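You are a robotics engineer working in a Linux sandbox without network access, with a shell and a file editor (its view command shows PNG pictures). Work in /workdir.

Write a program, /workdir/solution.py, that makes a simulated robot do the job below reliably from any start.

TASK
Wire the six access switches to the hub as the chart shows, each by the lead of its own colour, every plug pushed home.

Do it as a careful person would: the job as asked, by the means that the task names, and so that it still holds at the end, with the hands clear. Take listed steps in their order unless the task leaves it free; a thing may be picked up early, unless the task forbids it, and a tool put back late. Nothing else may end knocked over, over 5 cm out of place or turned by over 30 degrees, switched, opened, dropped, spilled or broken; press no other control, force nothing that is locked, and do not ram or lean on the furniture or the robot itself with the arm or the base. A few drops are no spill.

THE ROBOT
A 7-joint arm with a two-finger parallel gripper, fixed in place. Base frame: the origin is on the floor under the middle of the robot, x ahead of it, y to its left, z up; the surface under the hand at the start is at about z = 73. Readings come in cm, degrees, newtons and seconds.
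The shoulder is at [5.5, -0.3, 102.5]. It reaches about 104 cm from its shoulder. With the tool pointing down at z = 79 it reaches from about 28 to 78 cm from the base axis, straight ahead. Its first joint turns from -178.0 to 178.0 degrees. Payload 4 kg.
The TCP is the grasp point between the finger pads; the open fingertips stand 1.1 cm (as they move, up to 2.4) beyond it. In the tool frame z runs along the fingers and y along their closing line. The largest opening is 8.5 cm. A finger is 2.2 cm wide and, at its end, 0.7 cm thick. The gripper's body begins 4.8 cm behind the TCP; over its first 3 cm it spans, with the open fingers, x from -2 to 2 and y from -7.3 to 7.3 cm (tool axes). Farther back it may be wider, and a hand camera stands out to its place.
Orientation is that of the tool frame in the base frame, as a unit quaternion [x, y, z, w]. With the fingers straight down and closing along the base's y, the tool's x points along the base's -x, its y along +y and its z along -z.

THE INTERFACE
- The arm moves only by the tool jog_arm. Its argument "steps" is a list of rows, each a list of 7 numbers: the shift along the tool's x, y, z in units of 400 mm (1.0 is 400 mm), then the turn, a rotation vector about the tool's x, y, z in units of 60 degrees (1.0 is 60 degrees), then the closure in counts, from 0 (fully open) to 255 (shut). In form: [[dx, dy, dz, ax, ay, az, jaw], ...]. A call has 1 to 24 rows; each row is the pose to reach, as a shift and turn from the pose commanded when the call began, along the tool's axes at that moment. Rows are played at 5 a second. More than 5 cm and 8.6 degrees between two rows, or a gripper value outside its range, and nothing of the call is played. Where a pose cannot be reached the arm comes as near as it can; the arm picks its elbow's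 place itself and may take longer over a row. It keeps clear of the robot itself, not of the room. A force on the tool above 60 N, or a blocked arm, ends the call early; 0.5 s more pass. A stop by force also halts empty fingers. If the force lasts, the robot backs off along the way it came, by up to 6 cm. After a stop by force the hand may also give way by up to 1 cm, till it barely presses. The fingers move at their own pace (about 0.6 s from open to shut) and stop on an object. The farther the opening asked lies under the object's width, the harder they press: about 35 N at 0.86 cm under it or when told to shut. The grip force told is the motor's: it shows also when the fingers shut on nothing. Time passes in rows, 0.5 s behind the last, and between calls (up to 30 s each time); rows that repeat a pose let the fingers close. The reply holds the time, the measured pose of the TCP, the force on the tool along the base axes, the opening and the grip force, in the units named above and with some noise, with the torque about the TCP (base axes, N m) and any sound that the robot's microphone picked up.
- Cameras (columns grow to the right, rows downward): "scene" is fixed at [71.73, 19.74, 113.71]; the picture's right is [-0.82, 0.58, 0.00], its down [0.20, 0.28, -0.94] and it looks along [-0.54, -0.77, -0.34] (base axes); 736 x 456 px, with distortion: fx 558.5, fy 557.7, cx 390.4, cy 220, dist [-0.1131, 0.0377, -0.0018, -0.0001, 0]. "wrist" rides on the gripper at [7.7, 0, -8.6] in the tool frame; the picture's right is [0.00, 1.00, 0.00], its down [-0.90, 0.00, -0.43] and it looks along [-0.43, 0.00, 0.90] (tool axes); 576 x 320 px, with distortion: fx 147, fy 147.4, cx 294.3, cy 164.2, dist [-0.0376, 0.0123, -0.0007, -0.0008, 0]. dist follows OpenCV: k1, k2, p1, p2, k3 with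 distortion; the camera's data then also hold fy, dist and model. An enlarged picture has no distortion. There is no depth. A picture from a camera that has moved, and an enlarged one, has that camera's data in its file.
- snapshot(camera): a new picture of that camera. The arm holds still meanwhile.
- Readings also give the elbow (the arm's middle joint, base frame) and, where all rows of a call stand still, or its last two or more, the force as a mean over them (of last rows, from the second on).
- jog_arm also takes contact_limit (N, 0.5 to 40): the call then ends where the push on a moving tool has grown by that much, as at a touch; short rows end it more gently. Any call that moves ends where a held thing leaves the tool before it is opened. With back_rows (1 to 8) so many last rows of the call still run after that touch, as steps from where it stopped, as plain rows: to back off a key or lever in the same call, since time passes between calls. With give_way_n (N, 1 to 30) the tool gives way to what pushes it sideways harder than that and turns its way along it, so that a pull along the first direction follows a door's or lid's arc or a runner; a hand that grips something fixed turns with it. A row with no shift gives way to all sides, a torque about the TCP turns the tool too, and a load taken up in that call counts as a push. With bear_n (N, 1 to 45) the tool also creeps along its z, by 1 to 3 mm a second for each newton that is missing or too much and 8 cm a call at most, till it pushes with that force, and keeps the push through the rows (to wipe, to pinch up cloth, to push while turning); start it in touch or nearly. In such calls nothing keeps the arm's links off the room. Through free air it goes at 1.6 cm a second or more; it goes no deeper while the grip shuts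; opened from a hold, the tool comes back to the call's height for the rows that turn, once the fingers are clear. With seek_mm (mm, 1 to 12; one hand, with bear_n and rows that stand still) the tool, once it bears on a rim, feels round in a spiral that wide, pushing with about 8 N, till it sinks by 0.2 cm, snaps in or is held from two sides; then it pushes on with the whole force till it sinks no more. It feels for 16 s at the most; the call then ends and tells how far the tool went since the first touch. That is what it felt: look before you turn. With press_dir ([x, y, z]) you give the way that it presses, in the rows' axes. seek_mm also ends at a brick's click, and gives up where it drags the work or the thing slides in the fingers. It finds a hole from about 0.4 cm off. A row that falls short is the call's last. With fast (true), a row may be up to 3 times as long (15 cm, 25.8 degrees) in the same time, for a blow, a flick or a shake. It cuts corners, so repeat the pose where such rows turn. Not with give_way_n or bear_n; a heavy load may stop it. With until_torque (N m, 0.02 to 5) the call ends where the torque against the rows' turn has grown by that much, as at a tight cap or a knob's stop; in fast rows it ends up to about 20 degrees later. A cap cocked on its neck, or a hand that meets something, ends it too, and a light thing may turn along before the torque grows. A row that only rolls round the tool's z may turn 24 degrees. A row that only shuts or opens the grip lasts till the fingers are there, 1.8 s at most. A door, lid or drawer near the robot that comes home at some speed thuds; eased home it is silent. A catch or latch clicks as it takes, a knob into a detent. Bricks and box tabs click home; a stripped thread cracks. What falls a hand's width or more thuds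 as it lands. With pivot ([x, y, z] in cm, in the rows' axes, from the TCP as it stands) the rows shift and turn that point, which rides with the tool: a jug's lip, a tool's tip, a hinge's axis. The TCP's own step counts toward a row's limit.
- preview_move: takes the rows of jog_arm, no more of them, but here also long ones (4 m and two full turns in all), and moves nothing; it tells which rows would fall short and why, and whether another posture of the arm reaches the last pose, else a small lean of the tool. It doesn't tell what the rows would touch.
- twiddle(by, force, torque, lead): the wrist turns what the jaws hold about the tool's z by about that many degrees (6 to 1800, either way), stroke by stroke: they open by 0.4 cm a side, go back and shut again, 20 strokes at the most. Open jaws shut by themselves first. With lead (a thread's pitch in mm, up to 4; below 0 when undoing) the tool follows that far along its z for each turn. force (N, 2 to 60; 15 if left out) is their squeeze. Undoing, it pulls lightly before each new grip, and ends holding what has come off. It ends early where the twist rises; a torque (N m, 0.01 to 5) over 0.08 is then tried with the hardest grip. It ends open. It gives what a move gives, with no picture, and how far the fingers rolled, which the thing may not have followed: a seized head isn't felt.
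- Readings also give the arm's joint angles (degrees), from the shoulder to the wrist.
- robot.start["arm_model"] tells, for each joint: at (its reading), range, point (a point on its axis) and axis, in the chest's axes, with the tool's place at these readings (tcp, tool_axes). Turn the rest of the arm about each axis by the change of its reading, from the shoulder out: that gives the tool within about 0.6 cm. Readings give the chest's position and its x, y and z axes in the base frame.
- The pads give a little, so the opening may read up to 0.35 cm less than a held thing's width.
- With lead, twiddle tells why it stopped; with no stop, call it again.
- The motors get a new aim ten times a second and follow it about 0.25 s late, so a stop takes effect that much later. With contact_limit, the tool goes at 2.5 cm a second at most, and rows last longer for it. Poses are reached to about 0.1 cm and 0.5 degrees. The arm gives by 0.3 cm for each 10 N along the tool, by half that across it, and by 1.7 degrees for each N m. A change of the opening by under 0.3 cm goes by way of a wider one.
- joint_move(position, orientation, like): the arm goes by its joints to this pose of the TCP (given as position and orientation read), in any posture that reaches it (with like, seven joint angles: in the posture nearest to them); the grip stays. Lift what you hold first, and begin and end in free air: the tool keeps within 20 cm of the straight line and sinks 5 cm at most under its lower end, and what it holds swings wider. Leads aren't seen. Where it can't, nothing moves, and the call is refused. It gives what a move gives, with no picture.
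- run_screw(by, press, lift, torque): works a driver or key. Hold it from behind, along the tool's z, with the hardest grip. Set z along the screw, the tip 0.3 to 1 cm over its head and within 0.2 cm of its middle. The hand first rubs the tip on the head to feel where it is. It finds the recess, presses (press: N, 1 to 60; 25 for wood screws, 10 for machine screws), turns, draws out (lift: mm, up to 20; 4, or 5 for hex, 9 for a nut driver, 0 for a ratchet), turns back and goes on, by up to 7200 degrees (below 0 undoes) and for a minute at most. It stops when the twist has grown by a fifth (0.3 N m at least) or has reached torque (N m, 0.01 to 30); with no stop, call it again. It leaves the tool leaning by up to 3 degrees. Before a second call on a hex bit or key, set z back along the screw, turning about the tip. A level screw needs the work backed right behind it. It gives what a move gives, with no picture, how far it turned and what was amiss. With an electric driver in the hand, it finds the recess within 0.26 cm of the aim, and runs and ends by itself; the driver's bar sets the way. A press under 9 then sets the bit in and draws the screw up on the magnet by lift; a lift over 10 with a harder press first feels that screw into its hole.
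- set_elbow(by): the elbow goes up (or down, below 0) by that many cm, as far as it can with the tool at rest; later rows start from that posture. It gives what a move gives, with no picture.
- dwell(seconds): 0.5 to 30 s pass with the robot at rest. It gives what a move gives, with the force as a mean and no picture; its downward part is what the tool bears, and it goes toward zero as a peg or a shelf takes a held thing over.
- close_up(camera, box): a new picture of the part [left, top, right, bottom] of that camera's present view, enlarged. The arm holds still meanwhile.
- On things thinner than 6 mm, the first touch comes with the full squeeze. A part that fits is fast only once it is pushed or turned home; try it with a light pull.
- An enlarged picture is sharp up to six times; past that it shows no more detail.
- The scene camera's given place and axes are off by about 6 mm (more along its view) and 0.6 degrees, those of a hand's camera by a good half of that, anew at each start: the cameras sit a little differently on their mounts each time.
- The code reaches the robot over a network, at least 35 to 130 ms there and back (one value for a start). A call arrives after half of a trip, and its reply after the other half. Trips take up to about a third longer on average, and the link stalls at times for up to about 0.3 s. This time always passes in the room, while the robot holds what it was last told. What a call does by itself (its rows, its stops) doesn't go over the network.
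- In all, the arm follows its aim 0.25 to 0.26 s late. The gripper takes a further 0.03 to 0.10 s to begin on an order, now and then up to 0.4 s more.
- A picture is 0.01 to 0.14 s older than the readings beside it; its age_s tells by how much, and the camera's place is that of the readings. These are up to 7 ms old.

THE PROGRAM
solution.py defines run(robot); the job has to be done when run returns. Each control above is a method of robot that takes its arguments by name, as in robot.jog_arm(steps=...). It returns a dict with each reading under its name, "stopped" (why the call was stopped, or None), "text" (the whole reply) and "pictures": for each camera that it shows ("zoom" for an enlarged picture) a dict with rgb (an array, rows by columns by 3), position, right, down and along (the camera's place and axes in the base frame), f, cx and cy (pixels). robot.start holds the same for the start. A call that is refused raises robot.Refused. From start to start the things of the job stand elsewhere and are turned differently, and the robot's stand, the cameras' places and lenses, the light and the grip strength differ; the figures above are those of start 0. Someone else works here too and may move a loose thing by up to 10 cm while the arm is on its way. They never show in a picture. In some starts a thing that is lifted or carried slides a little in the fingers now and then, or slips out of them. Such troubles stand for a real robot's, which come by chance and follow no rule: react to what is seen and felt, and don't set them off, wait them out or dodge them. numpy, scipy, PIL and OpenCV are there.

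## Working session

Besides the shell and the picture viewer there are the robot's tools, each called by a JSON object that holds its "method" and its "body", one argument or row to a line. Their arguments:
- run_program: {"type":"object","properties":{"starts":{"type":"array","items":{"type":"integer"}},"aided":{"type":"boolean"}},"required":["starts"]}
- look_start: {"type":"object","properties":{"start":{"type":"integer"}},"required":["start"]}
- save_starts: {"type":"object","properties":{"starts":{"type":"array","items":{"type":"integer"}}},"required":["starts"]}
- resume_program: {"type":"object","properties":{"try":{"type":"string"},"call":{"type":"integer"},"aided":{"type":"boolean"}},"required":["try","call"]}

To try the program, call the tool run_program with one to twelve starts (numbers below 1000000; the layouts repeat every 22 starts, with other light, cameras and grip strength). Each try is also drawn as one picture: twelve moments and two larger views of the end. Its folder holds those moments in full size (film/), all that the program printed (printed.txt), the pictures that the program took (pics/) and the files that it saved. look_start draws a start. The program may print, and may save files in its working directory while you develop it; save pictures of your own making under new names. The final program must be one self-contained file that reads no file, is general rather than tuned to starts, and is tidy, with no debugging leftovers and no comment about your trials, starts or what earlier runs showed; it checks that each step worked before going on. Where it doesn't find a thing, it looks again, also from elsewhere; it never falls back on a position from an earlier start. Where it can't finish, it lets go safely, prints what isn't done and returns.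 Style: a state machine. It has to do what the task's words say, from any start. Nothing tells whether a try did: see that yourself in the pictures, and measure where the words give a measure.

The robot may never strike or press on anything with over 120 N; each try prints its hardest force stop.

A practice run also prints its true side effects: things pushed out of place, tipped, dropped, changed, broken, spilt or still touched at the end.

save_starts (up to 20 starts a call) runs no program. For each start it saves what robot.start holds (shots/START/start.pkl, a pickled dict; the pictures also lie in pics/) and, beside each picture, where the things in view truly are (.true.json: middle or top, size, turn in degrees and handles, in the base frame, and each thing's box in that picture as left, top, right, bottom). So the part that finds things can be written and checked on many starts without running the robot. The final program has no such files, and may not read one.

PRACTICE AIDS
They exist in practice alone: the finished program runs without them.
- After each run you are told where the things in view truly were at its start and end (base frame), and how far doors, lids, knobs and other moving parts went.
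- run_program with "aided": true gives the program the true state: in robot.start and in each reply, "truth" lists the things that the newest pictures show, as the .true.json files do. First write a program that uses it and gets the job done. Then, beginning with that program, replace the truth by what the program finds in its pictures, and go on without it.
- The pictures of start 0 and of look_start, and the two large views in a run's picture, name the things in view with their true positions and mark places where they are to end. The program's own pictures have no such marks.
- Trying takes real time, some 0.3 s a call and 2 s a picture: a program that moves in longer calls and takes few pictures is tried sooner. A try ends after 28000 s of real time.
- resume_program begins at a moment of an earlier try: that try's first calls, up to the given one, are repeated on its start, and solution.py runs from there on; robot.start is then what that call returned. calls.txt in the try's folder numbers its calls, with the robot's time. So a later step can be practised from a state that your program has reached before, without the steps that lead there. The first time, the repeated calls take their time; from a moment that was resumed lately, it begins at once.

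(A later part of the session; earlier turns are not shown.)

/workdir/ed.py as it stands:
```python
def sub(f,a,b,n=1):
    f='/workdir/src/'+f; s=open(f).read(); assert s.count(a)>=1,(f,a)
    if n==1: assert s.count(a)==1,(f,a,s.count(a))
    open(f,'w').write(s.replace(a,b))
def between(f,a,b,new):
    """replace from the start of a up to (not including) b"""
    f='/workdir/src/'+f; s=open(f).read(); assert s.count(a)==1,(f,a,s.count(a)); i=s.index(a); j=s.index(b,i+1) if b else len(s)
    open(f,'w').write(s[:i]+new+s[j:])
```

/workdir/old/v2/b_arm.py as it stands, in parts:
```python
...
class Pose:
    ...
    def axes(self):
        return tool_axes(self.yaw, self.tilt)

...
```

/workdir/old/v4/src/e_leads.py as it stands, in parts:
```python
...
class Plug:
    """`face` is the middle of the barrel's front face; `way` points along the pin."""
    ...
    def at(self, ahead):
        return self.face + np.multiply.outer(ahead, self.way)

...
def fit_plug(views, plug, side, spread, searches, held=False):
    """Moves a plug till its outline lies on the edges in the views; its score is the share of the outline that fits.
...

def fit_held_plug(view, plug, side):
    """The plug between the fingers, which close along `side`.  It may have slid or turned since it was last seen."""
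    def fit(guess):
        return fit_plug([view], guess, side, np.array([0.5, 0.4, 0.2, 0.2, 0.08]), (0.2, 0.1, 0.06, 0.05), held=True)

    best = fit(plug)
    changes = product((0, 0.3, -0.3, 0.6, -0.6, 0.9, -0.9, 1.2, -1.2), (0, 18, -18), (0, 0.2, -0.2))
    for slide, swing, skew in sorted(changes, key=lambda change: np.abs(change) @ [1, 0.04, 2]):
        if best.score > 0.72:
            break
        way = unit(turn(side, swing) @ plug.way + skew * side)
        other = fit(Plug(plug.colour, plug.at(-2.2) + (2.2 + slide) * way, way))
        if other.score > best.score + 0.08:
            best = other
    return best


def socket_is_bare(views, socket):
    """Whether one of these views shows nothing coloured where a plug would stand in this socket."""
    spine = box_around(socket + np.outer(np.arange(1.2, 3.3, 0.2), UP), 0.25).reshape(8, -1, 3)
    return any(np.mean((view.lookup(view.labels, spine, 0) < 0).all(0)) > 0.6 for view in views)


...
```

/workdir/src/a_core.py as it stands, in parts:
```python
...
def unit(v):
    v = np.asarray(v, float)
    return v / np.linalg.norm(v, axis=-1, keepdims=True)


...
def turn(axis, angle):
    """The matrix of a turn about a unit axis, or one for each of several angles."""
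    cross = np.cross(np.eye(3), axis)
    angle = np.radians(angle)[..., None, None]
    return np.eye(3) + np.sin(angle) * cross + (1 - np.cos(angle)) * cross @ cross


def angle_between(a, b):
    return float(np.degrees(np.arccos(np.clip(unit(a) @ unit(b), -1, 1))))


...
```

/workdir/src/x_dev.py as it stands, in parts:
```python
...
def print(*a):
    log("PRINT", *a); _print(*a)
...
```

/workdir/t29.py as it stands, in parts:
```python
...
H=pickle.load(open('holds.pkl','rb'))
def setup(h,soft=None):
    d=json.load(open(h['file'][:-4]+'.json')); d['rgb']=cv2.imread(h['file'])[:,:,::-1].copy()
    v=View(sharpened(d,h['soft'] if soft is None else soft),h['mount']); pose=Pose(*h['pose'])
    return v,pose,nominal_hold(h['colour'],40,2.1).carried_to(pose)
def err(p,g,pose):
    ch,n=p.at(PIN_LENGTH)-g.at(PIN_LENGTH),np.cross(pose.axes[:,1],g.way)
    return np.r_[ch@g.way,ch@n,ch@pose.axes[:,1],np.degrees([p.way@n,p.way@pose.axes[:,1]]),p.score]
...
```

```bash
cd /workdir && cat > e.py <<'E'
from ed import *
between('e_leads.py','def fit_held_plug','def socket_is_bare','''def fit_held_plug(view, plug, side, steady):
    """The plug between the fingers, which close along `side`, or None.  It may have slid or turned since it was taken.

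    The camera tells a turn less well than a slide, so for a `steady` plug a turn has to fit much better to be believed.
    """
    def doubt(other):
        return 0.02 * min(np.linalg.norm(other.at(-2.1) - plug.at(-2.1)), 1) ** 0.5 / 0.2 \\
            + (0.05 if steady else 0.01) * angle_between(other.way, plug.way) ** 0.5

    guesses = []
    for slide, swing, skew in product(np.arange(-4, 5) * 0.3, np.arange(-3, 4) * 8, (0, 0.15, -0.15)):
        way = unit(turn(side, swing) @ plug.way + skew * side)
        guesses.append(Plug(plug.colour, plug.at(-2.1) + (2.1 + slide) * way, way))
    best, merit = None, 0.5
    for guess in sorted(guesses, key=doubt):
        if merit > 0.95 - doubt(guess):
            break
        found = fit_plug([view], guess, side, np.array([0.4, 0.06, 0.1, 0.02, 0.015]), (0.2, 0.1, 0.06, 0.05), held=True)
        if found.score - doubt(found) > merit:
            best, merit = found, found.score - doubt(found)
    return best


''')
sub('e_leads.py','0.02 * min(np.linalg.norm(other.at(-2.1) - plug.at(-2.1)), 1) ** 0.5 / 0.2','0.08 * np.linalg.norm(other.at(-2.1) - plug.at(-2.1))')
E
python3 e.py; python3 t32.py 2>&1 | grep -v Warn; cat > t33.py <<'E'
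from t29 import *
for steady in (True,False):
    E=[];t=time.time()
    for h in H:
        v,pose,g=setup(h); p=fit_held_plug(v,g,pose.axes[:,1],steady); E.append(err(p,g,pose) if p else np.full(6,np.nan))
    E=np.array(E); print(np.nanpercentile(E,[0,1,5,50,95,99,100],axis=0).round(2),np.isnan(E[:,0]).sum(),(time.time()-t)/len(H))
    print([(H[k]['run'][9:],H[k]['group'],E[k,[1,3,5]].round(2).tolist()) for k in np.where(np.abs(E[:,3])>5)[0]])
E
python3 t33.py
```

```text
15 6 [0.22, -0.01, -0.01, -0.26, 0.37, 1.0] 0.0; 15 7 [0.31, -0.02, -0.07, -0.38, -0.61, 0.98] 0.1; 15 7 [0.41, -0.23, -0.09, 0.36, -0.7, 0.97] 0.1; 15 7 [0.29, 0.15, -0.06, 1.87, -0.41, 1.0] 0.1; 15 10 [0.31, -0.0, -0.07, -0.36, -0.58, 1.0] 0.1; 15 10 [0.29, 0.25, -0.08, 4.69, -0.72, 0.96] 0.3; 15 14 [0.39, -0.02, -0.01, -0.4, 0.27, 1.0] 0.1; 15 14 [0.37, 0.16, -0.05, 2.92, -0.14, 0.99] 0.2; 15 14 [0.38, 0.13, -0.06, 1.87, -0.44, 1.0] 0.1; 15 14 [0.32, 0.14, -0.07, 2.05, -0.66, 0.98] 0.1; 7 8 [-0.24, -0.08, 0.04, -0.13, 0.41, 0.94] 0.1; 100 19 [0.04, -0.33, -0.14, -4.96, -0.52, 0.89] 0.6; 149 13 [0.19, 1.03, -0.11, 2.5, -1.39, 0.8] 3.5; 149 13 [0.28, -0.11, -0.12, -0.08, -1.61, 0.83] 1.0; 149 13 [0.29, -0.18, -0.09, -1.44, -1.2, 0.83] 1.0; 159 12 None 4.2; 173 1 [-0.05, -0.26, 0.11, -6.4, -0.21, 0.88] 0.9; 
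(0.3, 0, 0) ok steady 14 loose 14 either 14 none [0 0] worst [0.02 0.03] 0.2
(-0.3, 0, 0) ok steady 14 loose 14 either 14 none [0 0] worst [0.01 0.04] 0.5
(0.6, 0, 0) ok steady 14 loose 14 either 14 none [0 0] worst [0.02 0.02] 1.0
(-0.9, 0, 0) ok steady 13 loose 13 either 13 none [0 0] worst [0.25 0.25] 1.0
(0, 0.25, 0) ok steady 14 loose 14 either 14 none [0 0] worst [0.02 0.09] 0.1
(0.3, 0.3, 0) ok steady 14 loose 14 either 14 none [0 0] worst [0.01 0.01] 0.2
(0, 0, 8) ok steady 11 loose 13 either 13 none [0 0] worst [0.5  0.31] 0.6
(0, 0, -8) ok steady 12 loose 12 either 12 none [0 0] worst [0.45 0.45] 0.3
(0.3, 0, 16) ok steady 11 loose 14 either 14 none [0 0] worst [0.92 0.2 ] 1.8
(0, 0, -20) ok steady 13 loose 13 either 14 none [0 0] worst [1.16 0.34] 1.2
[[-0.26 -0.39 -0.18 -7.   -2.09  0.7 ]
 [-0.23 -0.27 -0.17 -5.93 -1.66  0.78]
 [-0.14 -0.15 -0.13 -1.02 -1.18  0.85]
 [ 0.06 -0.04 -0.02 -0.13 -0.03  0.98]
 [ 0.25  0.17  0.12  2.89  0.74  1.  ]
 [ 0.37  0.36  0.15  5.89  1.13  1.  ]
 [ 0.41  1.03  0.17  9.6   1.36  1.  ]] 1 0.23340441130257986
[('15', 5, [0.32, 5.75, 0.89]), ('15', 7, [0.31, 5.15, 1.0]), ('15', 10, [0.36, 6.26, 0.92]), ('15', 12, [0.32, 5.81, 0.92]), ('15', 26, [-0.39, -7.0, 0.88]), ('16', 12, [0.46, 9.6, 0.88]), ('173', 1, [-0.26, -6.4, 0.88]), ('37', 18, [0.4, 7.95, 0.88]), ('37', 22, [-0.28, -6.26, 1.0]), ('37', 22, [-0.21, -5.87, 0.97])]
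[[-0.43 -0.49 -0.18 -8.42 -2.09  0.66]
 [-0.24 -0.27 -0.17 -6.28 -1.65  0.74]
 [-0.14 -0.16 -0.13 -1.   -1.18  0.85]
 [ 0.06 -0.04 -0.02 -0.13 -0.03  0.98]
 [ 0.25  0.17  0.12  3.1   0.74  1.  ]
 [ 0.38  0.37  0.15  6.42  1.14  1.  ]
 [ 0.41  1.03  0.17  9.6   1.36  1.  ]] 0 0.517923483481774
[('1', 6, [-0.49, -8.42, 0.84]), ('15', 5, [0.34, 5.79, 0.89]), ('15', 7, [0.31, 5.15, 1.0]), ('15', 10, [0.36, 6.3, 0.92]), ('15', 12, [0.32, 5.81, 0.92]), ('15', 26, [-0.39, -7.0, 0.88]), ('159', 12, [0.07, 7.08, 0.66]), ('16', 12, [0.46, 9.6, 0.88]), ('173', 1, [-0.26, -6.4, 0.88]), ('37', 18, [0.4, 7.95, 0.88]), ('37', 22, [-0.28, -6.26, 1.0]), ('37', 22, [-0.22, -6.11, 0.97])]
```

```bash
cd /workdir && cat > e.py <<'E'
from ed import *
between('e_leads.py','''    for slide, swing, skew in product(np.arange(-4''','''    best, merit''','''    for slide, swing, aside in product(np.arange(-4, 5) * 0.3, np.arange(-3, 4) * 8, (0, 0.12, -0.12)):
        way = turn(side, swing) @ plug.way
        guesses.append(Plug(plug.colour, plug.at(-2.1) + (2.1 + slide) * way + aside * side, way))
''')
sub('e_leads.py','merit > 0.95 - doubt','merit > 0.96 - doubt')
E
python3 e.py; python3 t32.py 2>&1 | grep -v Warn | tail -10; python3 t33.py | head -8
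```

```text
(0.3, 0, 0) ok steady 14 loose 14 either 14 none [0 0] worst [0.01 0.01] 0.3
(-0.3, 0, 0) ok steady 14 loose 14 either 14 none [0 0] worst [0.15 0.13] 0.7
(0.6, 0, 0) ok steady 14 loose 14 either 14 none [0 0] worst [0.11 0.11] 1.3
(-0.9, 0, 0) ok steady 13 loose 13 either 13 none [0 0] worst [0.24 0.24] 1.3
(0, 0.25, 0) ok steady 14 loose 14 either 14 none [0 0] worst [0.02 0.09] 0.3
(0.3, 0.3, 0) ok steady 14 loose 14 either 14 none [0 0] worst [0.02 0.01] 0.4
(0, 0, 8) ok steady 10 loose 12 either 12 none [0 0] worst [0.5  0.39] 0.8
(0, 0, -8) ok steady 12 loose 12 either 12 none [0 0] worst [0.45 0.45] 0.7
(0.3, 0, 16) ok steady 11 loose 14 either 14 none [0 0] worst [1.09 0.18] 2.0
(0, 0, -20) ok steady 13 loose 14 either 14 none [0 0] worst [0.39 0.16] 1.6
[[-0.43 -0.39 -0.18 -7.   -2.02  0.7 ]
 [-0.24 -0.23 -0.17 -3.65 -1.65  0.74]
 [-0.14 -0.15 -0.13 -0.97 -1.17  0.85]
 [ 0.06 -0.04 -0.03 -0.13 -0.03  0.98]
 [ 0.26  0.15  0.12  2.82  0.75  1.  ]
 [ 0.37  0.32  0.15  5.88  1.13  1.  ]
 [ 0.41  1.03  0.17  7.49  1.35  1.  ]] 0 0.39801520567673904
[('15', 5, [0.32, 5.72, 0.89]), ('15', 7, [0.31, 5.12, 1.0]), ('15', 10, [0.36, 6.28, 0.92]), ('15', 12, [0.06, 5.45, 0.83]), ('15', 12, [0.32, 5.8, 0.92]), ('15', 26, [-0.39, -7.0, 0.88]), ('159', 12, [0.07, 7.49, 0.71]), ('37', 18, [0.33, 6.89, 0.88]), ('37', 22, [-0.28, -6.25, 1.0]), ('37', 22, [-0.21, -6.14, 0.99])]
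```

```bash
cd /workdir && wc -l src/*.py && cat src/g_job.py
```

```text
   212 src/a_core.py
   231 src/b_arm.py
   169 src/c_row.py
    81 src/d_chart.py
   327 src/e_leads.py
   312 src/f_room.py
   644 src/g_job.py
    20 src/x_dev.py
  1996 total
# ---------------------------------------------------------------- the job

class State(Enum):
    FIND_ROW = auto()
    MEASURE_SOCKETS = auto()
    READ_CHART = auto()
    SURVEY = auto()
    CHOOSE = auto()
    PICK = auto()
    PINCH = auto()
    CARRY = auto()
    INSERT = auto()
    RELEASE = auto()
    PUT_DOWN = auto()
    INSPECT = auto()
    SEAT = auto()
    UNPLUG = auto()
    PARK = auto()
    DONE = auto()


# Where the pin is tried, along and across the hand's lean; the camera tells the first less well.
DABS = ((0, 0), (0.17, 0), (-0.17, 0), (0, 0.16), (0, -0.16), (0.34, 0), (-0.34, 0), (0.2, 0.16), (-0.2, -0.16),
        (0.2, -0.16), (-0.2, 0.16))


def socket_name(index):
    return f"hub socket {index + 1}" if index < 6 else f"the {COLOURS[index - 6]} switch"


def row_frame(caps, shoulder):
    """The middle of a row of caps, its direction, and the direction away from the robot."""
    points = np.array(list(caps.values()))
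    middle = points.mean(0)
    across = np.linalg.svd(points - middle)[2][0]
    away = np.cross(UP, across)
    sign = np.sign(away @ (middle - shoulder))
    return middle, sign * across, sign * away


class Job:
    """Each state is a method of the same name that returns the next state."""

    def __init__(self, robot):
        self.robot, self.arm = robot, Arm(robot)
        self.scene = View(robot.start["pictures"]["scene"])
        self.bench = self.chart = self.leads = self.room = None
        self.colour = self.plug = self.socket = self.grasp = self.held = self.berth = None
        self.plugged, self.doubtful, self.checked, self.unproven = {}, set(), set(), set()
        self.setbacks = Counter()
        self.tried = []

    def run(self, state=State.FIND_ROW):
        while state is not State.DONE:
            log("STATE", state.name, clock(self.arm))
            try:
                state = getattr(self, state.name.lower())()
            except Exception as error:
                log("EXCEPTION", __import__("traceback").format_exc())
                print(f"The step {state.name} broke off: {error}")
                state = self.recover(state)

    def recover(self, state):
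        """Lets go safely after a step has broken off; returns the state to go on with."""
        if state is State.PARK:
            return State.DONE
        if state in (State.CARRY, State.INSERT):
            return State.PUT_DOWN
        if state in (State.PICK, State.PINCH, State.RELEASE, State.PUT_DOWN, State.SEAT, State.UNPLUG):
            self.back_off(RELEASE_WIDTH)
        if not self.again("errors", 5):
            return State.PARK
        return State.SURVEY if self.chart else State.FIND_ROW

    def again(self, what, times):
        """Counts a repetition; True while there have been no more than so many."""
        self.setbacks[what] += 1
        return self.setbacks[what] <= times

    def travel(self, goal, *then, height=None):
        """Goes up, across above the leads and down to a pose, in a posture that also suits the poses after it."""
        arm = self.arm
        if height is None:
            height = max(TABLE_Z + 15, self.room.top + 5 if self.room else 0)
        behind = [(arm.pose, arm.joints)]
        for pose, joints in plan_route(arm, self.chart, goal, arm.best_posture(goal, *then)[0], height):
            if not (arm.swing(pose, joints) or arm.go(pose, limit=6)) or np.linalg.norm(arm.force) > 8:
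                log("TRAVEL FAILED", len(behind), arm.reply["stopped"], arm.pose.place, pose.place, goal.place, arm.joints, joints, arm.force)
                for step in reversed(behind):
                    arm.swing(*step)
                return False
            behind.append((pose, joints))
        return True

    # ------------------------------------------------------------ getting to know the bench

    def find_row(self):
        arm = self.arm
        caps = find_caps(self.scene, TABLE_Z)
        for yaw, tilt, distance in ((0, 10, 38), (0, 0, 44), (25, 18, 40), (-25, 18, 40), (0, 25, 42)):
            if len(caps) < 2:
                caps = self.scan_for_caps()
            if len(caps) < 2:
                break
            middle, _, away = row_frame(caps, arm.shoulder)
            pose = arm.aimed_at(middle, heading(away) + yaw, tilt, distance)
            self.travel(arm.within_reach(pose), height=TABLE_Z + 28)
            caps = in_line({**caps, **find_caps(arm.snapshot(), TABLE_Z)})
            if len(caps) == len(COLOURS):
                self.bench = self.rough_bench(caps, yaw, tilt)
                if self.bench:
                    return State.MEASURE_SOCKETS
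        print("The switches and the hub were not found.")
        return State.PARK

    def scan_for_caps(self):
        arm, caps = self.arm, {}
        for bearing in heading(arm.pose.place - arm.shoulder) + np.array([0, -35, 35, 70]):
            place = np.r_[(arm.shoulder + 38 * level(bearing))[:2], TABLE_Z + 36]
            self.travel(Pose(place, tool_axes(bearing, 10)), height=place[2])
            caps = max(caps, in_line({**caps, **find_caps(arm.snapshot(), TABLE_Z)}), key=len)
        return caps

    def rough_bench(self, caps, yaw, tilt):
        arm = self.arm
        middle, across, away = row_frame(caps, arm.shoulder)
        self.travel(arm.within_reach(arm.aimed_at(middle, heading(away) + yaw, tilt, 33)))
        view = arm.close_up(box_around([middle - 12 * across, middle + 12 * across], 5))
        hub = find_hub(view, middle + (HUB_HEIGHT - CAP_HEIGHT) * UP, across)
        if hub is None:
            return None
        sockets = {}
        for side in (-1, 1):
            group = {colour: cap for colour, cap in caps.items() if side * (cap - middle) @ across > 0}
            view = arm.close_up(box_around(list(group.values()), 7))
            for colour, cap in group.items():
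                guess = cap + CAP_TO_SOCKET * away + (BLOCK_HEIGHT - CAP_HEIGHT) * UP
                found = find_socket(view, guess, colour, 2.5)
                sockets[colour] = guess if found is None else found
        return Bench([*hub, *(sockets[colour] for colour in range(len(COLOURS)))])

    def measure_sockets(self):
        arm, bench = self.arm, self.bench
        groups = bench.groups()
        spread = 15 * self.setbacks["sockets"]
        for group, yaw, tilt in ((0, 0, 0), (0, 70, 15), (1, 80, -10), (1, 0, -12), (2, 10, 0), (2, -75, 15),
                                 (1, -90, 30)):
            pose = arm.aimed_at(bench.sockets[groups[group]].mean(0), heading(bench.away) + yaw + spread, tilt, 23)
            pose = arm.within_reach(pose)
            if arm.strain(pose) < 1 and self.travel(pose, height=TABLE_Z + 12):
                before = arm.pose  # dev
                arm.jog([arm.pose])
                log("settle", (arm.pose.place - before.place).round(2), before.turn_to(arm.pose).round(2), (pose.place - before.place).round(2), arm.joints.round())
                for sockets in (bench.sockets[group] for group in groups):
                    wide = arm.wide_view()
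                    if wide.sees(sockets.mean(0), 20) and unit(wide.place - sockets.mean(0))[2] > 0.55:
                        bench.look(arm.close_up(box_around(sockets, 2)), 1.2)
        if len(bench.sightings) >= 25:
            arm.mount, misses = bench.adjust(arm.mount)
            log("calib", len(misses), misses.mean(), misses.max(), [bench.times_seen(k) for k in range(12)])
            log("sockets", bench.sockets.tolist())
            log("mount", arm.mount.tolist())
            if np.median(misses) < 0.04:
                return State.READ_CHART
        if self.again("sockets", 2):
            return State.FIND_ROW
        print("The sockets could not be measured.")
        return State.PARK

    def read_chart(self):
        arm, bench = self.arm, self.bench
        box = [bench.point(x, y, z) for x in (-36, 26) for y, z in ((28, 0), (46, 24))]
        for yaw, tilt, distance in ((0, 50, 42), (20, 45, 38), (-20, 45, 38), (0, 35, 45)):
            pose = arm.aimed_at(bench.point(-5, 38, 13), heading(bench.away) + yaw, tilt, distance)
            self.travel(arm.within_reach(pose))
            self.chart = read_chart(arm.mosaic(box, 3.6), bench)
            if self.chart:
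                break
        else:
            self.chart = read_chart(View(zoom_on(self.robot, "scene", self.scene, box)), bench)
        if self.chart is None:
            print("The chart could not be read.")
            return State.PARK
        log("chart", [*map(float, self.chart.foot), heading(self.chart.across)])
        log("wiring", self.chart.wiring)
        return State.SURVEY

    # ------------------------------------------------------------ deciding

    def survey(self):
        arm, bench = self.arm, self.bench
        stations = [Pose.holding(arm.lens_place, bench.point(across, away, 39), heading(bench.away), tilt)
                    for across, away, tilt in ((-17, 4, 14), (0, 22, -4), (15, 4, 14))]
        if np.linalg.norm(stations[2].place - arm.pose.place) < np.linalg.norm(stations[0].place - arm.pose.place):
            stations.reverse()
        views = []
        for station in stations:
            if not self.travel(arm.within_reach(station)):
                return State.SURVEY if self.again("travel", 4) else State.PARK
            views.append(arm.mosaic([bench.point(x, y) for x in (-46, 46) for y in (-13, 35)]))
        keep_survey(self, views)
        self.doubtful = {index for index in self.plugged if socket_is_bare(views, bench.sockets[index])}
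        self.leads = Leads(views, bench, self.chart)
        self.room = Room(bench, self.chart, set(self.plugged), self.leads.points)
        return State.CHOOSE

    def open_sockets(self, colour):
        """The sockets that a lead has yet to go into, its switch's first."""
        return [index for index in (6 + colour, self.chart.wiring[colour]) if index not in self.plugged]

    def loose_plugs(self, colour):
        standing = [self.bench.sockets[index] for index, own in self.plugged.items() if own == colour]
        plugs = [plug for plug in self.leads.plugs[colour]
                 if all(distance_to_segment(plug.middle, socket, socket + 3 * UP) > 1.0 for socket in standing)]
        return [settled(plug, self.bench.table_z, 0.3) for plug in plugs]

    def anchor(self, colour):
        """Where the other end of a lead is held by a socket, or None."""
        return next((self.bench.sockets[index] + (BARREL_LENGTH + RELIEF_LENGTH) * UP
                     for index, own in self.plugged.items() if own == colour), None)

    def is_astray(self, colour):
        """Whether a lead that is not yet begun lies over the row, where others would pin it down."""
        _, away, height = self.bench.local(self.leads.lines[colour]).T
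        return self.anchor(colour) is None and self.setbacks["astray", colour] < 4 \
            and np.sum(away < np.where(height > 1.8, 4.0, 1.5)) > 1

    def blocker(self, socket):
        """The hub socket of another lead whose cable lies on this socket, or None."""
        mouth = self.bench.sockets[socket] + CABLE_RADIUS * UP
        return next((index for index, own in self.plugged.items()
                     if index < 6 and self.room.trees[own].query(mouth)[0] < 0.7), None)

    def rank(self, colour):
        """Low for the lead that should come next: one astray, one begun, else the nearest that lies under no other.

        A lead whose sockets are close together waits, as its slack may fall over other sockets.
        """
        bench = self.bench
        distance = np.mean(np.abs(bench.local(self.room.cables[colour])[:, 1]))
        covers = sum(bool(self.open_sockets(other)) for other in self.leads.covered_by[colour])
        slack = np.linalg.norm(bench.sockets[6 + colour] - bench.sockets[self.chart.wiring[colour]]) < 11
        return 0.15 * distance + 3 * covers + 2.8 * slack + 1.2 * self.setbacks[colour] \
            + 9 * len(self.open_sockets(colour)) - 20 * self.is_astray(colour)

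    def choose(self):
        if len(self.plugged) == len(self.bench.sockets):
            self.doubtful = set(self.plugged)
        if self.doubtful - self.checked:
            return State.INSPECT
        if len(self.plugged) == len(self.bench.sockets) or not self.again("rounds", 70):
            return State.PARK
        least, best = np.inf, None
        for rank, colour in sorted((self.rank(colour), colour) for colour in range(len(COLOURS))
                                   if self.open_sockets(colour) and len(self.leads.lines[colour])):
            log("  rank", COLOURS[colour], round(rank, 1), self.leads.covered_by[colour])
            for cost, *move in self.moves_for(colour, least - rank):
                if rank + cost < least:
                    least, best, self.colour = rank + cost, move, colour
        if best is None:
            return State.SURVEY if self.again("no move", 2) else State.PARK
        state, self.plug, self.socket, self.grasp = best
        self.setbacks["astray", self.colour] += self.is_astray(self.colour)
        log("chosen", state.name, COLOURS[self.colour], self.bench.local(self.grasp.pose.place).round(1), "to", self.socket, "cost", round(self.grasp.cost, 2), "tilt", round(self.grasp.pose.tilt))
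        return state

    def plan_pick(self, room, plug, socket):
        """The best grasp of a plug for this socket; with no socket, for shifting it."""
        if socket is None:
            return plan_shallow_grasp(self.arm, room, plug)
        return plan_grasp(self.arm, room, plug, hold_costs(plan_berths(self.arm, room, socket, plug.colour)))

    def options_for(self, colour):
        """What might be done next with a lead, the likeliest first: rows of penalty, state, plug and socket.

        The end towards its switch goes first, since the other way round the cable curls about the hub's plug.  An end
        that can't be taken for plugging is shifted, and so is a lead that is astray.  The last resort is to pull a
        plug out again.
        """
        sockets, outward = self.open_sockets(colour), self.outward(colour)
        plugs = sorted(self.loose_plugs(colour)[:len(sockets)], key=lambda plug: -plug.middle @ outward)
        if len(plugs) < len(sockets) and plugs and (plugs[0].middle - self.room.cables[colour].mean(0)) @ outward < 0:
            plugs.insert(0, None)
        first, second = [*plugs, None, None][:2]
        shifts = [(2.5, State.PICK, first, None), (3, State.PINCH, first, None)]
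        if self.is_astray(colour):
            return [*shifts, (7, State.PICK, second, None)]
        if self.setbacks["refused", sockets[0]] and self.blocker(sockets[0]) is not None:
            return [(0, State.UNPLUG, None, self.blocker(sockets[0])), (4, State.PICK, first, sockets[0])]
< truncated lines 300-366 >
... views else self.travel(pose, *poses, grasp.pose)):
                return None
            views.append(arm.close_up(box_around([plug.face, plug.tail], 2.3)))
        log("look", height, len(poses), arm.joints.round())
        return views

    def take(self, grasp):
        """Brings the open fingers down on a lead and shuts them; False if something is in their way."""
        arm = self.arm
        self.checked.clear()
        if abs(arm.width - grasp.width) > 0.15:
            arm.grip(grasp.width)
        arm.go(grasp.pose.shifted((arm.pose.place[2] - grasp.pose.place[2]) * UP), grasp.pose.shifted(3 * UP), step=2.5)
        if self.steer(grasp.pose.shifted(1.3 * UP), FINGER_CORNER, 0.1):
            arm.go(arm.pose.shifted((grasp.pose.place[2] - arm.pose.place[2] - 0.03) * UP), step=0.3, limit=3)
        log("down", (arm.pose.place - grasp.pose.place).round(2), "w", arm.width, round(grasp.width, 1), arm.force, bool(arm.reply["stopped"]))
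        if arm.pose.place[2] > grasp.pose.place[2] + 0.25:
            self.setback("something is in the fingers' way")
            return False
        arm.grip(0)
        return True

    def back_off(self, width):
        """Opens the fingers and draws them back."""
        arm = self.arm
        arm.grip(width)
        arm.go(arm.pose.shifted(5 * UP), step=1)
        return State.SURVEY

    def pick(self):
        arm, table_z = self.arm, self.bench.table_z
        self.tried.append(self.plug.middle)
        arm.grip(self.grasp.width)
        views = self.look_closely(self.plug, self.grasp)
        plug = views and fit_loose_plug(views, self.plug)
        if plug: log("refit", (plug.middle - self.plug.middle).round(2), "z", round(plug.middle[2] - table_z, 2), "pitch", round(plug.pitch, 1), "yaw", round(wrap(heading(plug.way) - heading(self.plug.way)), 1), "fit", round(plug.score, 2))  # dev
        if not plug or plug.score < 0.55:
            self.setback("the plug is not where it was seen")
            return State.SURVEY
        room = self.room.with_cables(cables_near(views, plug.middle, table_z))
        grasp = self.plan_pick(room, settled(plug, table_z, 0.13), self.socket)
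        log("regrasp", grasp and (float(round(grasp.cost, 2)), float(round(grasp.width, 1)), round(grasp.pose.tilt)))
        if grasp is None or grasp.cost > self.grasp.cost + 2:
            self.setback("there is no room for the fingers")
            return State.SURVEY
        if not self.take(grasp):
            return self.back_off(grasp.width)
        if abs(arm.width - 2 * BARREL_RADIUS) > 0.15:
            self.setback("the fingers did not shut on the plug alone")
            return self.back_off(grasp.width)
        self.held = grasp.held
        arm.go(arm.pose.shifted(4 * UP), step=1)
        if self.socket is None:
            log("shallow", arm.width)
            return State.PUT_DOWN
        self.measure_hold()
        self.setbacks["attempts"] = 0
        return State.CARRY

    def pinch(self):
        arm, grasp = self.arm, self.grasp
        self.tried.append(grasp.pose.to_base(FINGER_CORNER * UP))
        arm.grip(grasp.width)
        if not self.travel(grasp.pose.shifted(8 * UP), grasp.pose) or not self.take(grasp):
            return self.back_off(grasp.width)
        log("pinched", arm.width)
        if arm.width < 0.6 * CABLE_RADIUS:
            self.setback("the fingers missed the cable")
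            return self.back_off(grasp.width)
        self.held = grasp.held
        arm.go(arm.pose.shifted(4 * UP), step=1)
        return State.PUT_DOWN

    def holds_plug(self):
        return self.arm.width > 2 * BARREL_RADIUS - 0.3

    def measure_hold(self):
        """Measures how the plug sits in the fingers; False if it isn't seen there."""
        arm = self.arm
        guess = self.held.carried_to(arm.pose)
        plug = fit_held_plug(arm.close_up([guess.at(2.3), guess.at(-4.3)]), guess, arm.pose.axes[:, 1])
        change, normal = plug.at(PIN_LENGTH) - guess.at(PIN_LENGTH), np.cross(arm.pose.axes[:, 1], guess.way)  # dev
        log("hold", "tip", np.round([change @ guess.way, change @ normal, change @ arm.pose.axes[:, 1]], 2), "tilt", np.degrees([plug.way @ normal, plug.way @ arm.pose.axes[:, 1]]).round(1), "fit", round(plug.score, 2), "w", arm.width)
        if plug.score > 0.65:
            self.held = plug.seen_from(arm.pose)
        return plug.score > 0.65

    # ------------------------------------------------------------ plugging it in

    def carry(self):
        arm, bench = self.arm, self.bench
        berth = plan_plugging(arm, self.room, self.socket, self.held)
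        if berth is None or not self.again("attempts", 3):
            self.setback("the plug did not go in" if berth else "there is no way to stand over its socket", 4)
            self.setbacks["refused", self.socket] += 1
            return State.PUT_DOWN
        self.berth = berth.pose
        waiting = stand_off(bench, self.berth).shifted((self.setbacks["attempts"] - 1) * UP)
        arrived = self.travel(waiting, self.berth, self.berth.backed(5), height=bench.table_z + 15)
        log("berth lean", round(wrap(self.berth.yaw - heading(bench.away))), "tilt", round(self.berth.tilt), "cost", round(berth.cost, 2), arm.joints.round())
        if not self.holds_plug():
            self.setback("the plug slipped out")
            return self.back_off(3.0)
        return State.INSERT if arrived else State.CARRY

    def gap(self):
        """How far the held plug's face is above its socket."""
        return self.held.carried_to(self.arm.pose).face[2] - self.bench.sockets[self.socket, 2]

    def pin_at(self, offset):
        """The hand that has the plug upright with the tip of its pin that far from the socket's middle."""
        pose = plugging_pose(self.bench.sockets[self.socket] + offset, self.held, self.berth.yaw)
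        return pose.shifted(-PIN_LENGTH * pose.axes @ self.held.way)

    def find_hole(self):
        """Brings the pin in from the side and dabs it on the socket, then around it, till it sinks in."""
        arm, yaw = self.arm, self.berth.yaw
        arm.go(self.pin_at(2.5 * self.bench.away + 0.7 * UP), self.pin_at(0.7 * UP), step=1)
        for ahead, aside in DABS:
            self.steer(self.pin_at(ahead * level(yaw) + aside * level(yaw + 90) + 0.3 * UP), self.held.at(PIN_LENGTH), 0.05)
            arm.press(6, 8)
            log("dab", ahead, aside, round(self.gap(), 2), ((arm.pose.to_base(self.held.at(PIN_LENGTH)) - self.bench.sockets[self.socket]) @ np.array([level(yaw), level(yaw + 90)]).T).round(2), arm.force)
            if self.gap() < PIN_LENGTH - 0.35:
                return True
            arm.go(arm.pose.shifted(0.6 * UP))
        return False

    def push_home(self):
        """Pushes the held plug down, harder if it isn't home at once; True if it was heard to snap in."""
        arm = self.arm
        arm.heard = ""
        for force in (14, 21):
            arm.press(force, 8)
            log("push", round(self.gap(), 2), ((self.held.carried_to(arm.pose).face - self.bench.sockets[self.socket]) @ np.array([level(self.berth.yaw), level(self.berth.yaw + 90)]).T).round(2), arm.force, arm.heard)
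            if "snap" in arm.heard and self.gap() < 0.04:
                break
        return "snap" in arm.heard

    def insert(self):
        arm = self.arm
        if not self.measure_hold():
            return State.CARRY
        berth = plugging_pose(self.bench.sockets[self.socket], self.held, self.berth.yaw)
        if self.room.hand_clearance([berth], arm.width, self.socket) < 0.15 or arm.strain(berth) >= 1:
            log("berth unfit")
            return State.CARRY
        if self.find_hole() and self.push_home():
            self.plugged[self.socket] = self.colour
            return State.RELEASE
        film(self, f"failed{self.setbacks['attempts']}")
        arm.go(arm.pose.shifted(2.5 * UP), step=0.5)
        return State.CARRY

    def release(self):
        arm = self.arm
        arm.grip(RELEASE_WIDTH)
        arm.go(arm.pose.backed(1), step=0.5)
        arm.go(arm.pose.backed(5), step=0.5, limit=5)
        socket = self.bench.sockets[self.socket]  # dev
        log("released", arm.force, arm.reply["stopped"], "gap", standing_gap(arm.close_up([socket - 1.5 * UP, socket + 5.5 * UP]), socket, self.colour))
        film(self, "released")
        self.withdraw()
        return State.SURVEY

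    def withdraw(self):
        """Lifts the hand out of the leads; where one of them holds it, it goes back and tries from a little aside."""
        arm, bench, start = self.arm, self.bench, self.arm.pose
        for shift in (0 * UP, -6 * start.axes[:, 2], 3 * UP - 6 * bench.away, 2 * UP + 6 * bench.across,
                      2 * UP - 6 * bench.across):
            aside = start.shifted(shift)
            if not shift.any() or arm.strain(aside) < 1 and self.room.hand_clearance([aside], arm.width) > 0.5:
                above = arm.within_reach(aside.shifted((bench.table_z + 26 - aside.place[2]) * UP))
                if arm.go(aside, above, step=2, limit=6):
                    return
                log("SNAGGED", shift, bench.local(arm.pose.place), arm.force, arm.reply["stopped"])
                film(self, f"snagged{shift.sum():.0f}")
                arm.go(start, step=2)

    def put_down(self):
        arm, bench, anchor = self.arm, self.bench, self.anchor(self.colour)
        ends = self.leads.lines[self.colour][[0, -1]] if anchor is None else [anchor]
        other_end = max(ends, key=lambda end: np.linalg.norm(end - self.tried[-1]))
        pose = plan_laying(arm, self.room, self.held, other_end, anchor is not None)
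        lift = np.clip(overhang(self.held) + 9, 11, 24 if anchor is None else 16)
        log("lay", pose and (bench.local(pose.place).round(1), round(wrap(pose.yaw - heading(bench.across)))), "over", round(overhang(self.held), 1))
        if pose and self.travel(pose.shifted(3 * UP), pose, height=bench.table_z + lift):
            arm.go(pose.shifted(0.1 * UP), step=0.4, limit=4)
        state = self.back_off(3.0)
        film(self, "laid")
        return state

    # ------------------------------------------------------------ finishing

    def measure_gaps(self, group):
        """How far the plugs in these sockets stand out; one that no view shows well is left out."""
        arm, bench, gaps = self.arm, self.bench, {}
        target = bench.sockets[group].mean(0) + 2 * UP
        stations = []
        for lean, tilt in product(range(-120, 121, 15), (-35, -25, -10)):
            pose = arm.aimed_at(target, heading(bench.away) + lean, tilt, 24)
            if arm.strain(pose) < 0.9 and self.room.hand_clearance([pose], arm.width) > 2:
                stations.append((abs(lean) / 40 + (tilt + 35) / 15 + 5 * self.room.brush([pose], arm.width), pose))
        for _ in range(4):
            if len(gaps) == len(group) or not stations:
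                break
            pose = min(stations, key=lambda station: station[0])[1]
            stations = [station for station in stations if abs(wrap(station[1].yaw - pose.yaw)) > 20]
            if not self.travel(pose):
                continue
            for index in set(group) - set(gaps):
                socket = bench.sockets[index]
                gap = standing_gap(arm.close_up([socket - 1.5 * UP, socket + 5.5 * UP]), socket, self.plugged[index])
                if gap is not None:
                    gaps[index] = gap
            log("inspect", round(wrap(pose.yaw - heading(bench.away))), round(pose.tilt), {int(k): round(float(g), 2) for k, g in gaps.items()})
        return gaps

    def inspect(self):
        for group in self.bench.groups():
            group = [index for index in group if index in self.doubtful - self.checked]
            gaps = self.measure_gaps(group) if group else {}
            for index in group:
                self.unproven.discard(index)
                if gaps.get(index, np.inf) > SEATED_GAP:
                    self.socket, self.colour = index, self.plugged[index]
                    self.grasp = best_berth(self.arm, self.room, index, self.colour)
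                    if self.grasp and self.again(("seat", index), 2 if index in gaps else 1):
                        self.grasp.pose = self.grasp.pose.shifted(gaps.get(index, 0) * UP)
                        return State.SEAT
                    self.unproven.add(index)
                self.checked.add(index)
        return State.CHOOSE

    def take_standing(self):
        """Shuts the fingers on the plug that stands in the socket; False if they don't get there or find none."""
        arm, self.held, self.berth = self.arm, self.grasp.held, self.grasp.pose
        self.checked.clear()
        arm.grip(RELEASE_WIDTH)
        if not self.travel(self.berth.backed(6), self.berth):
            return False
        self.steer(self.berth.backed(2), FINGER_CORNER, 0.1)
        if not arm.go(self.berth, step=0.4, limit=6):
            log("seat stopped", (arm.pose.place - self.berth.place).round(2), arm.force)
            return False
        arm.grip(0)
        log("seat", self.socket, arm.width)
        if not self.holds_plug():
            self.setback("a plug has come out")
            del self.plugged[self.socket]
        return self.holds_plug()

    def seat(self):
        """Pushes on a plug that stands out of its socket or is not seen there."""
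        if self.take_standing():
            self.push_home()
        return State.RELEASE

    def unplug(self):
        """Pulls a plug out again, to free its own lead or the socket of another, which then comes first."""
        arm, colour = self.arm, self.plugged[self.socket]
        self.setbacks["unplug", self.socket] += 1
        self.setbacks[colour] = self.setbacks[self.colour] + 4 * (colour != self.colour)
        self.colour = colour
        if not self.take_standing():
            return State.RELEASE
        arm.go(arm.pose.shifted(3 * UP), step=0.3)
        log("unplugged", arm.width, arm.force)
        if not self.holds_plug():
            self.setback("the fingers slipped off the plug")
            return State.RELEASE
        self.measure_hold()
        del self.plugged[self.socket]
        self.tried.append(self.bench.sockets[self.socket])
        return State.PUT_DOWN

    def park(self):
        arm = self.arm
        bearing = heading((self.bench.origin if self.bench else arm.pose.place) - arm.shoulder)
        self.travel(Pose(np.r_[(arm.shoulder + 40 * level(bearing))[:2], TABLE_Z + 34], tool_axes(bearing, 0)))
        log("home", sorted(self.plugged))
        missing = [socket_name(index) for index in range(2 * len(COLOURS)) if index not in self.plugged]
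        print(f"Not done: no plug in {', '.join(missing)}." if missing else "All six leads are plugged in.")
        for index in self.unproven & set(self.plugged):
            print(f"The plug in {socket_name(index)} is not seen to be home.")
        return State.DONE


def run(robot):
    Job(robot).run()
```

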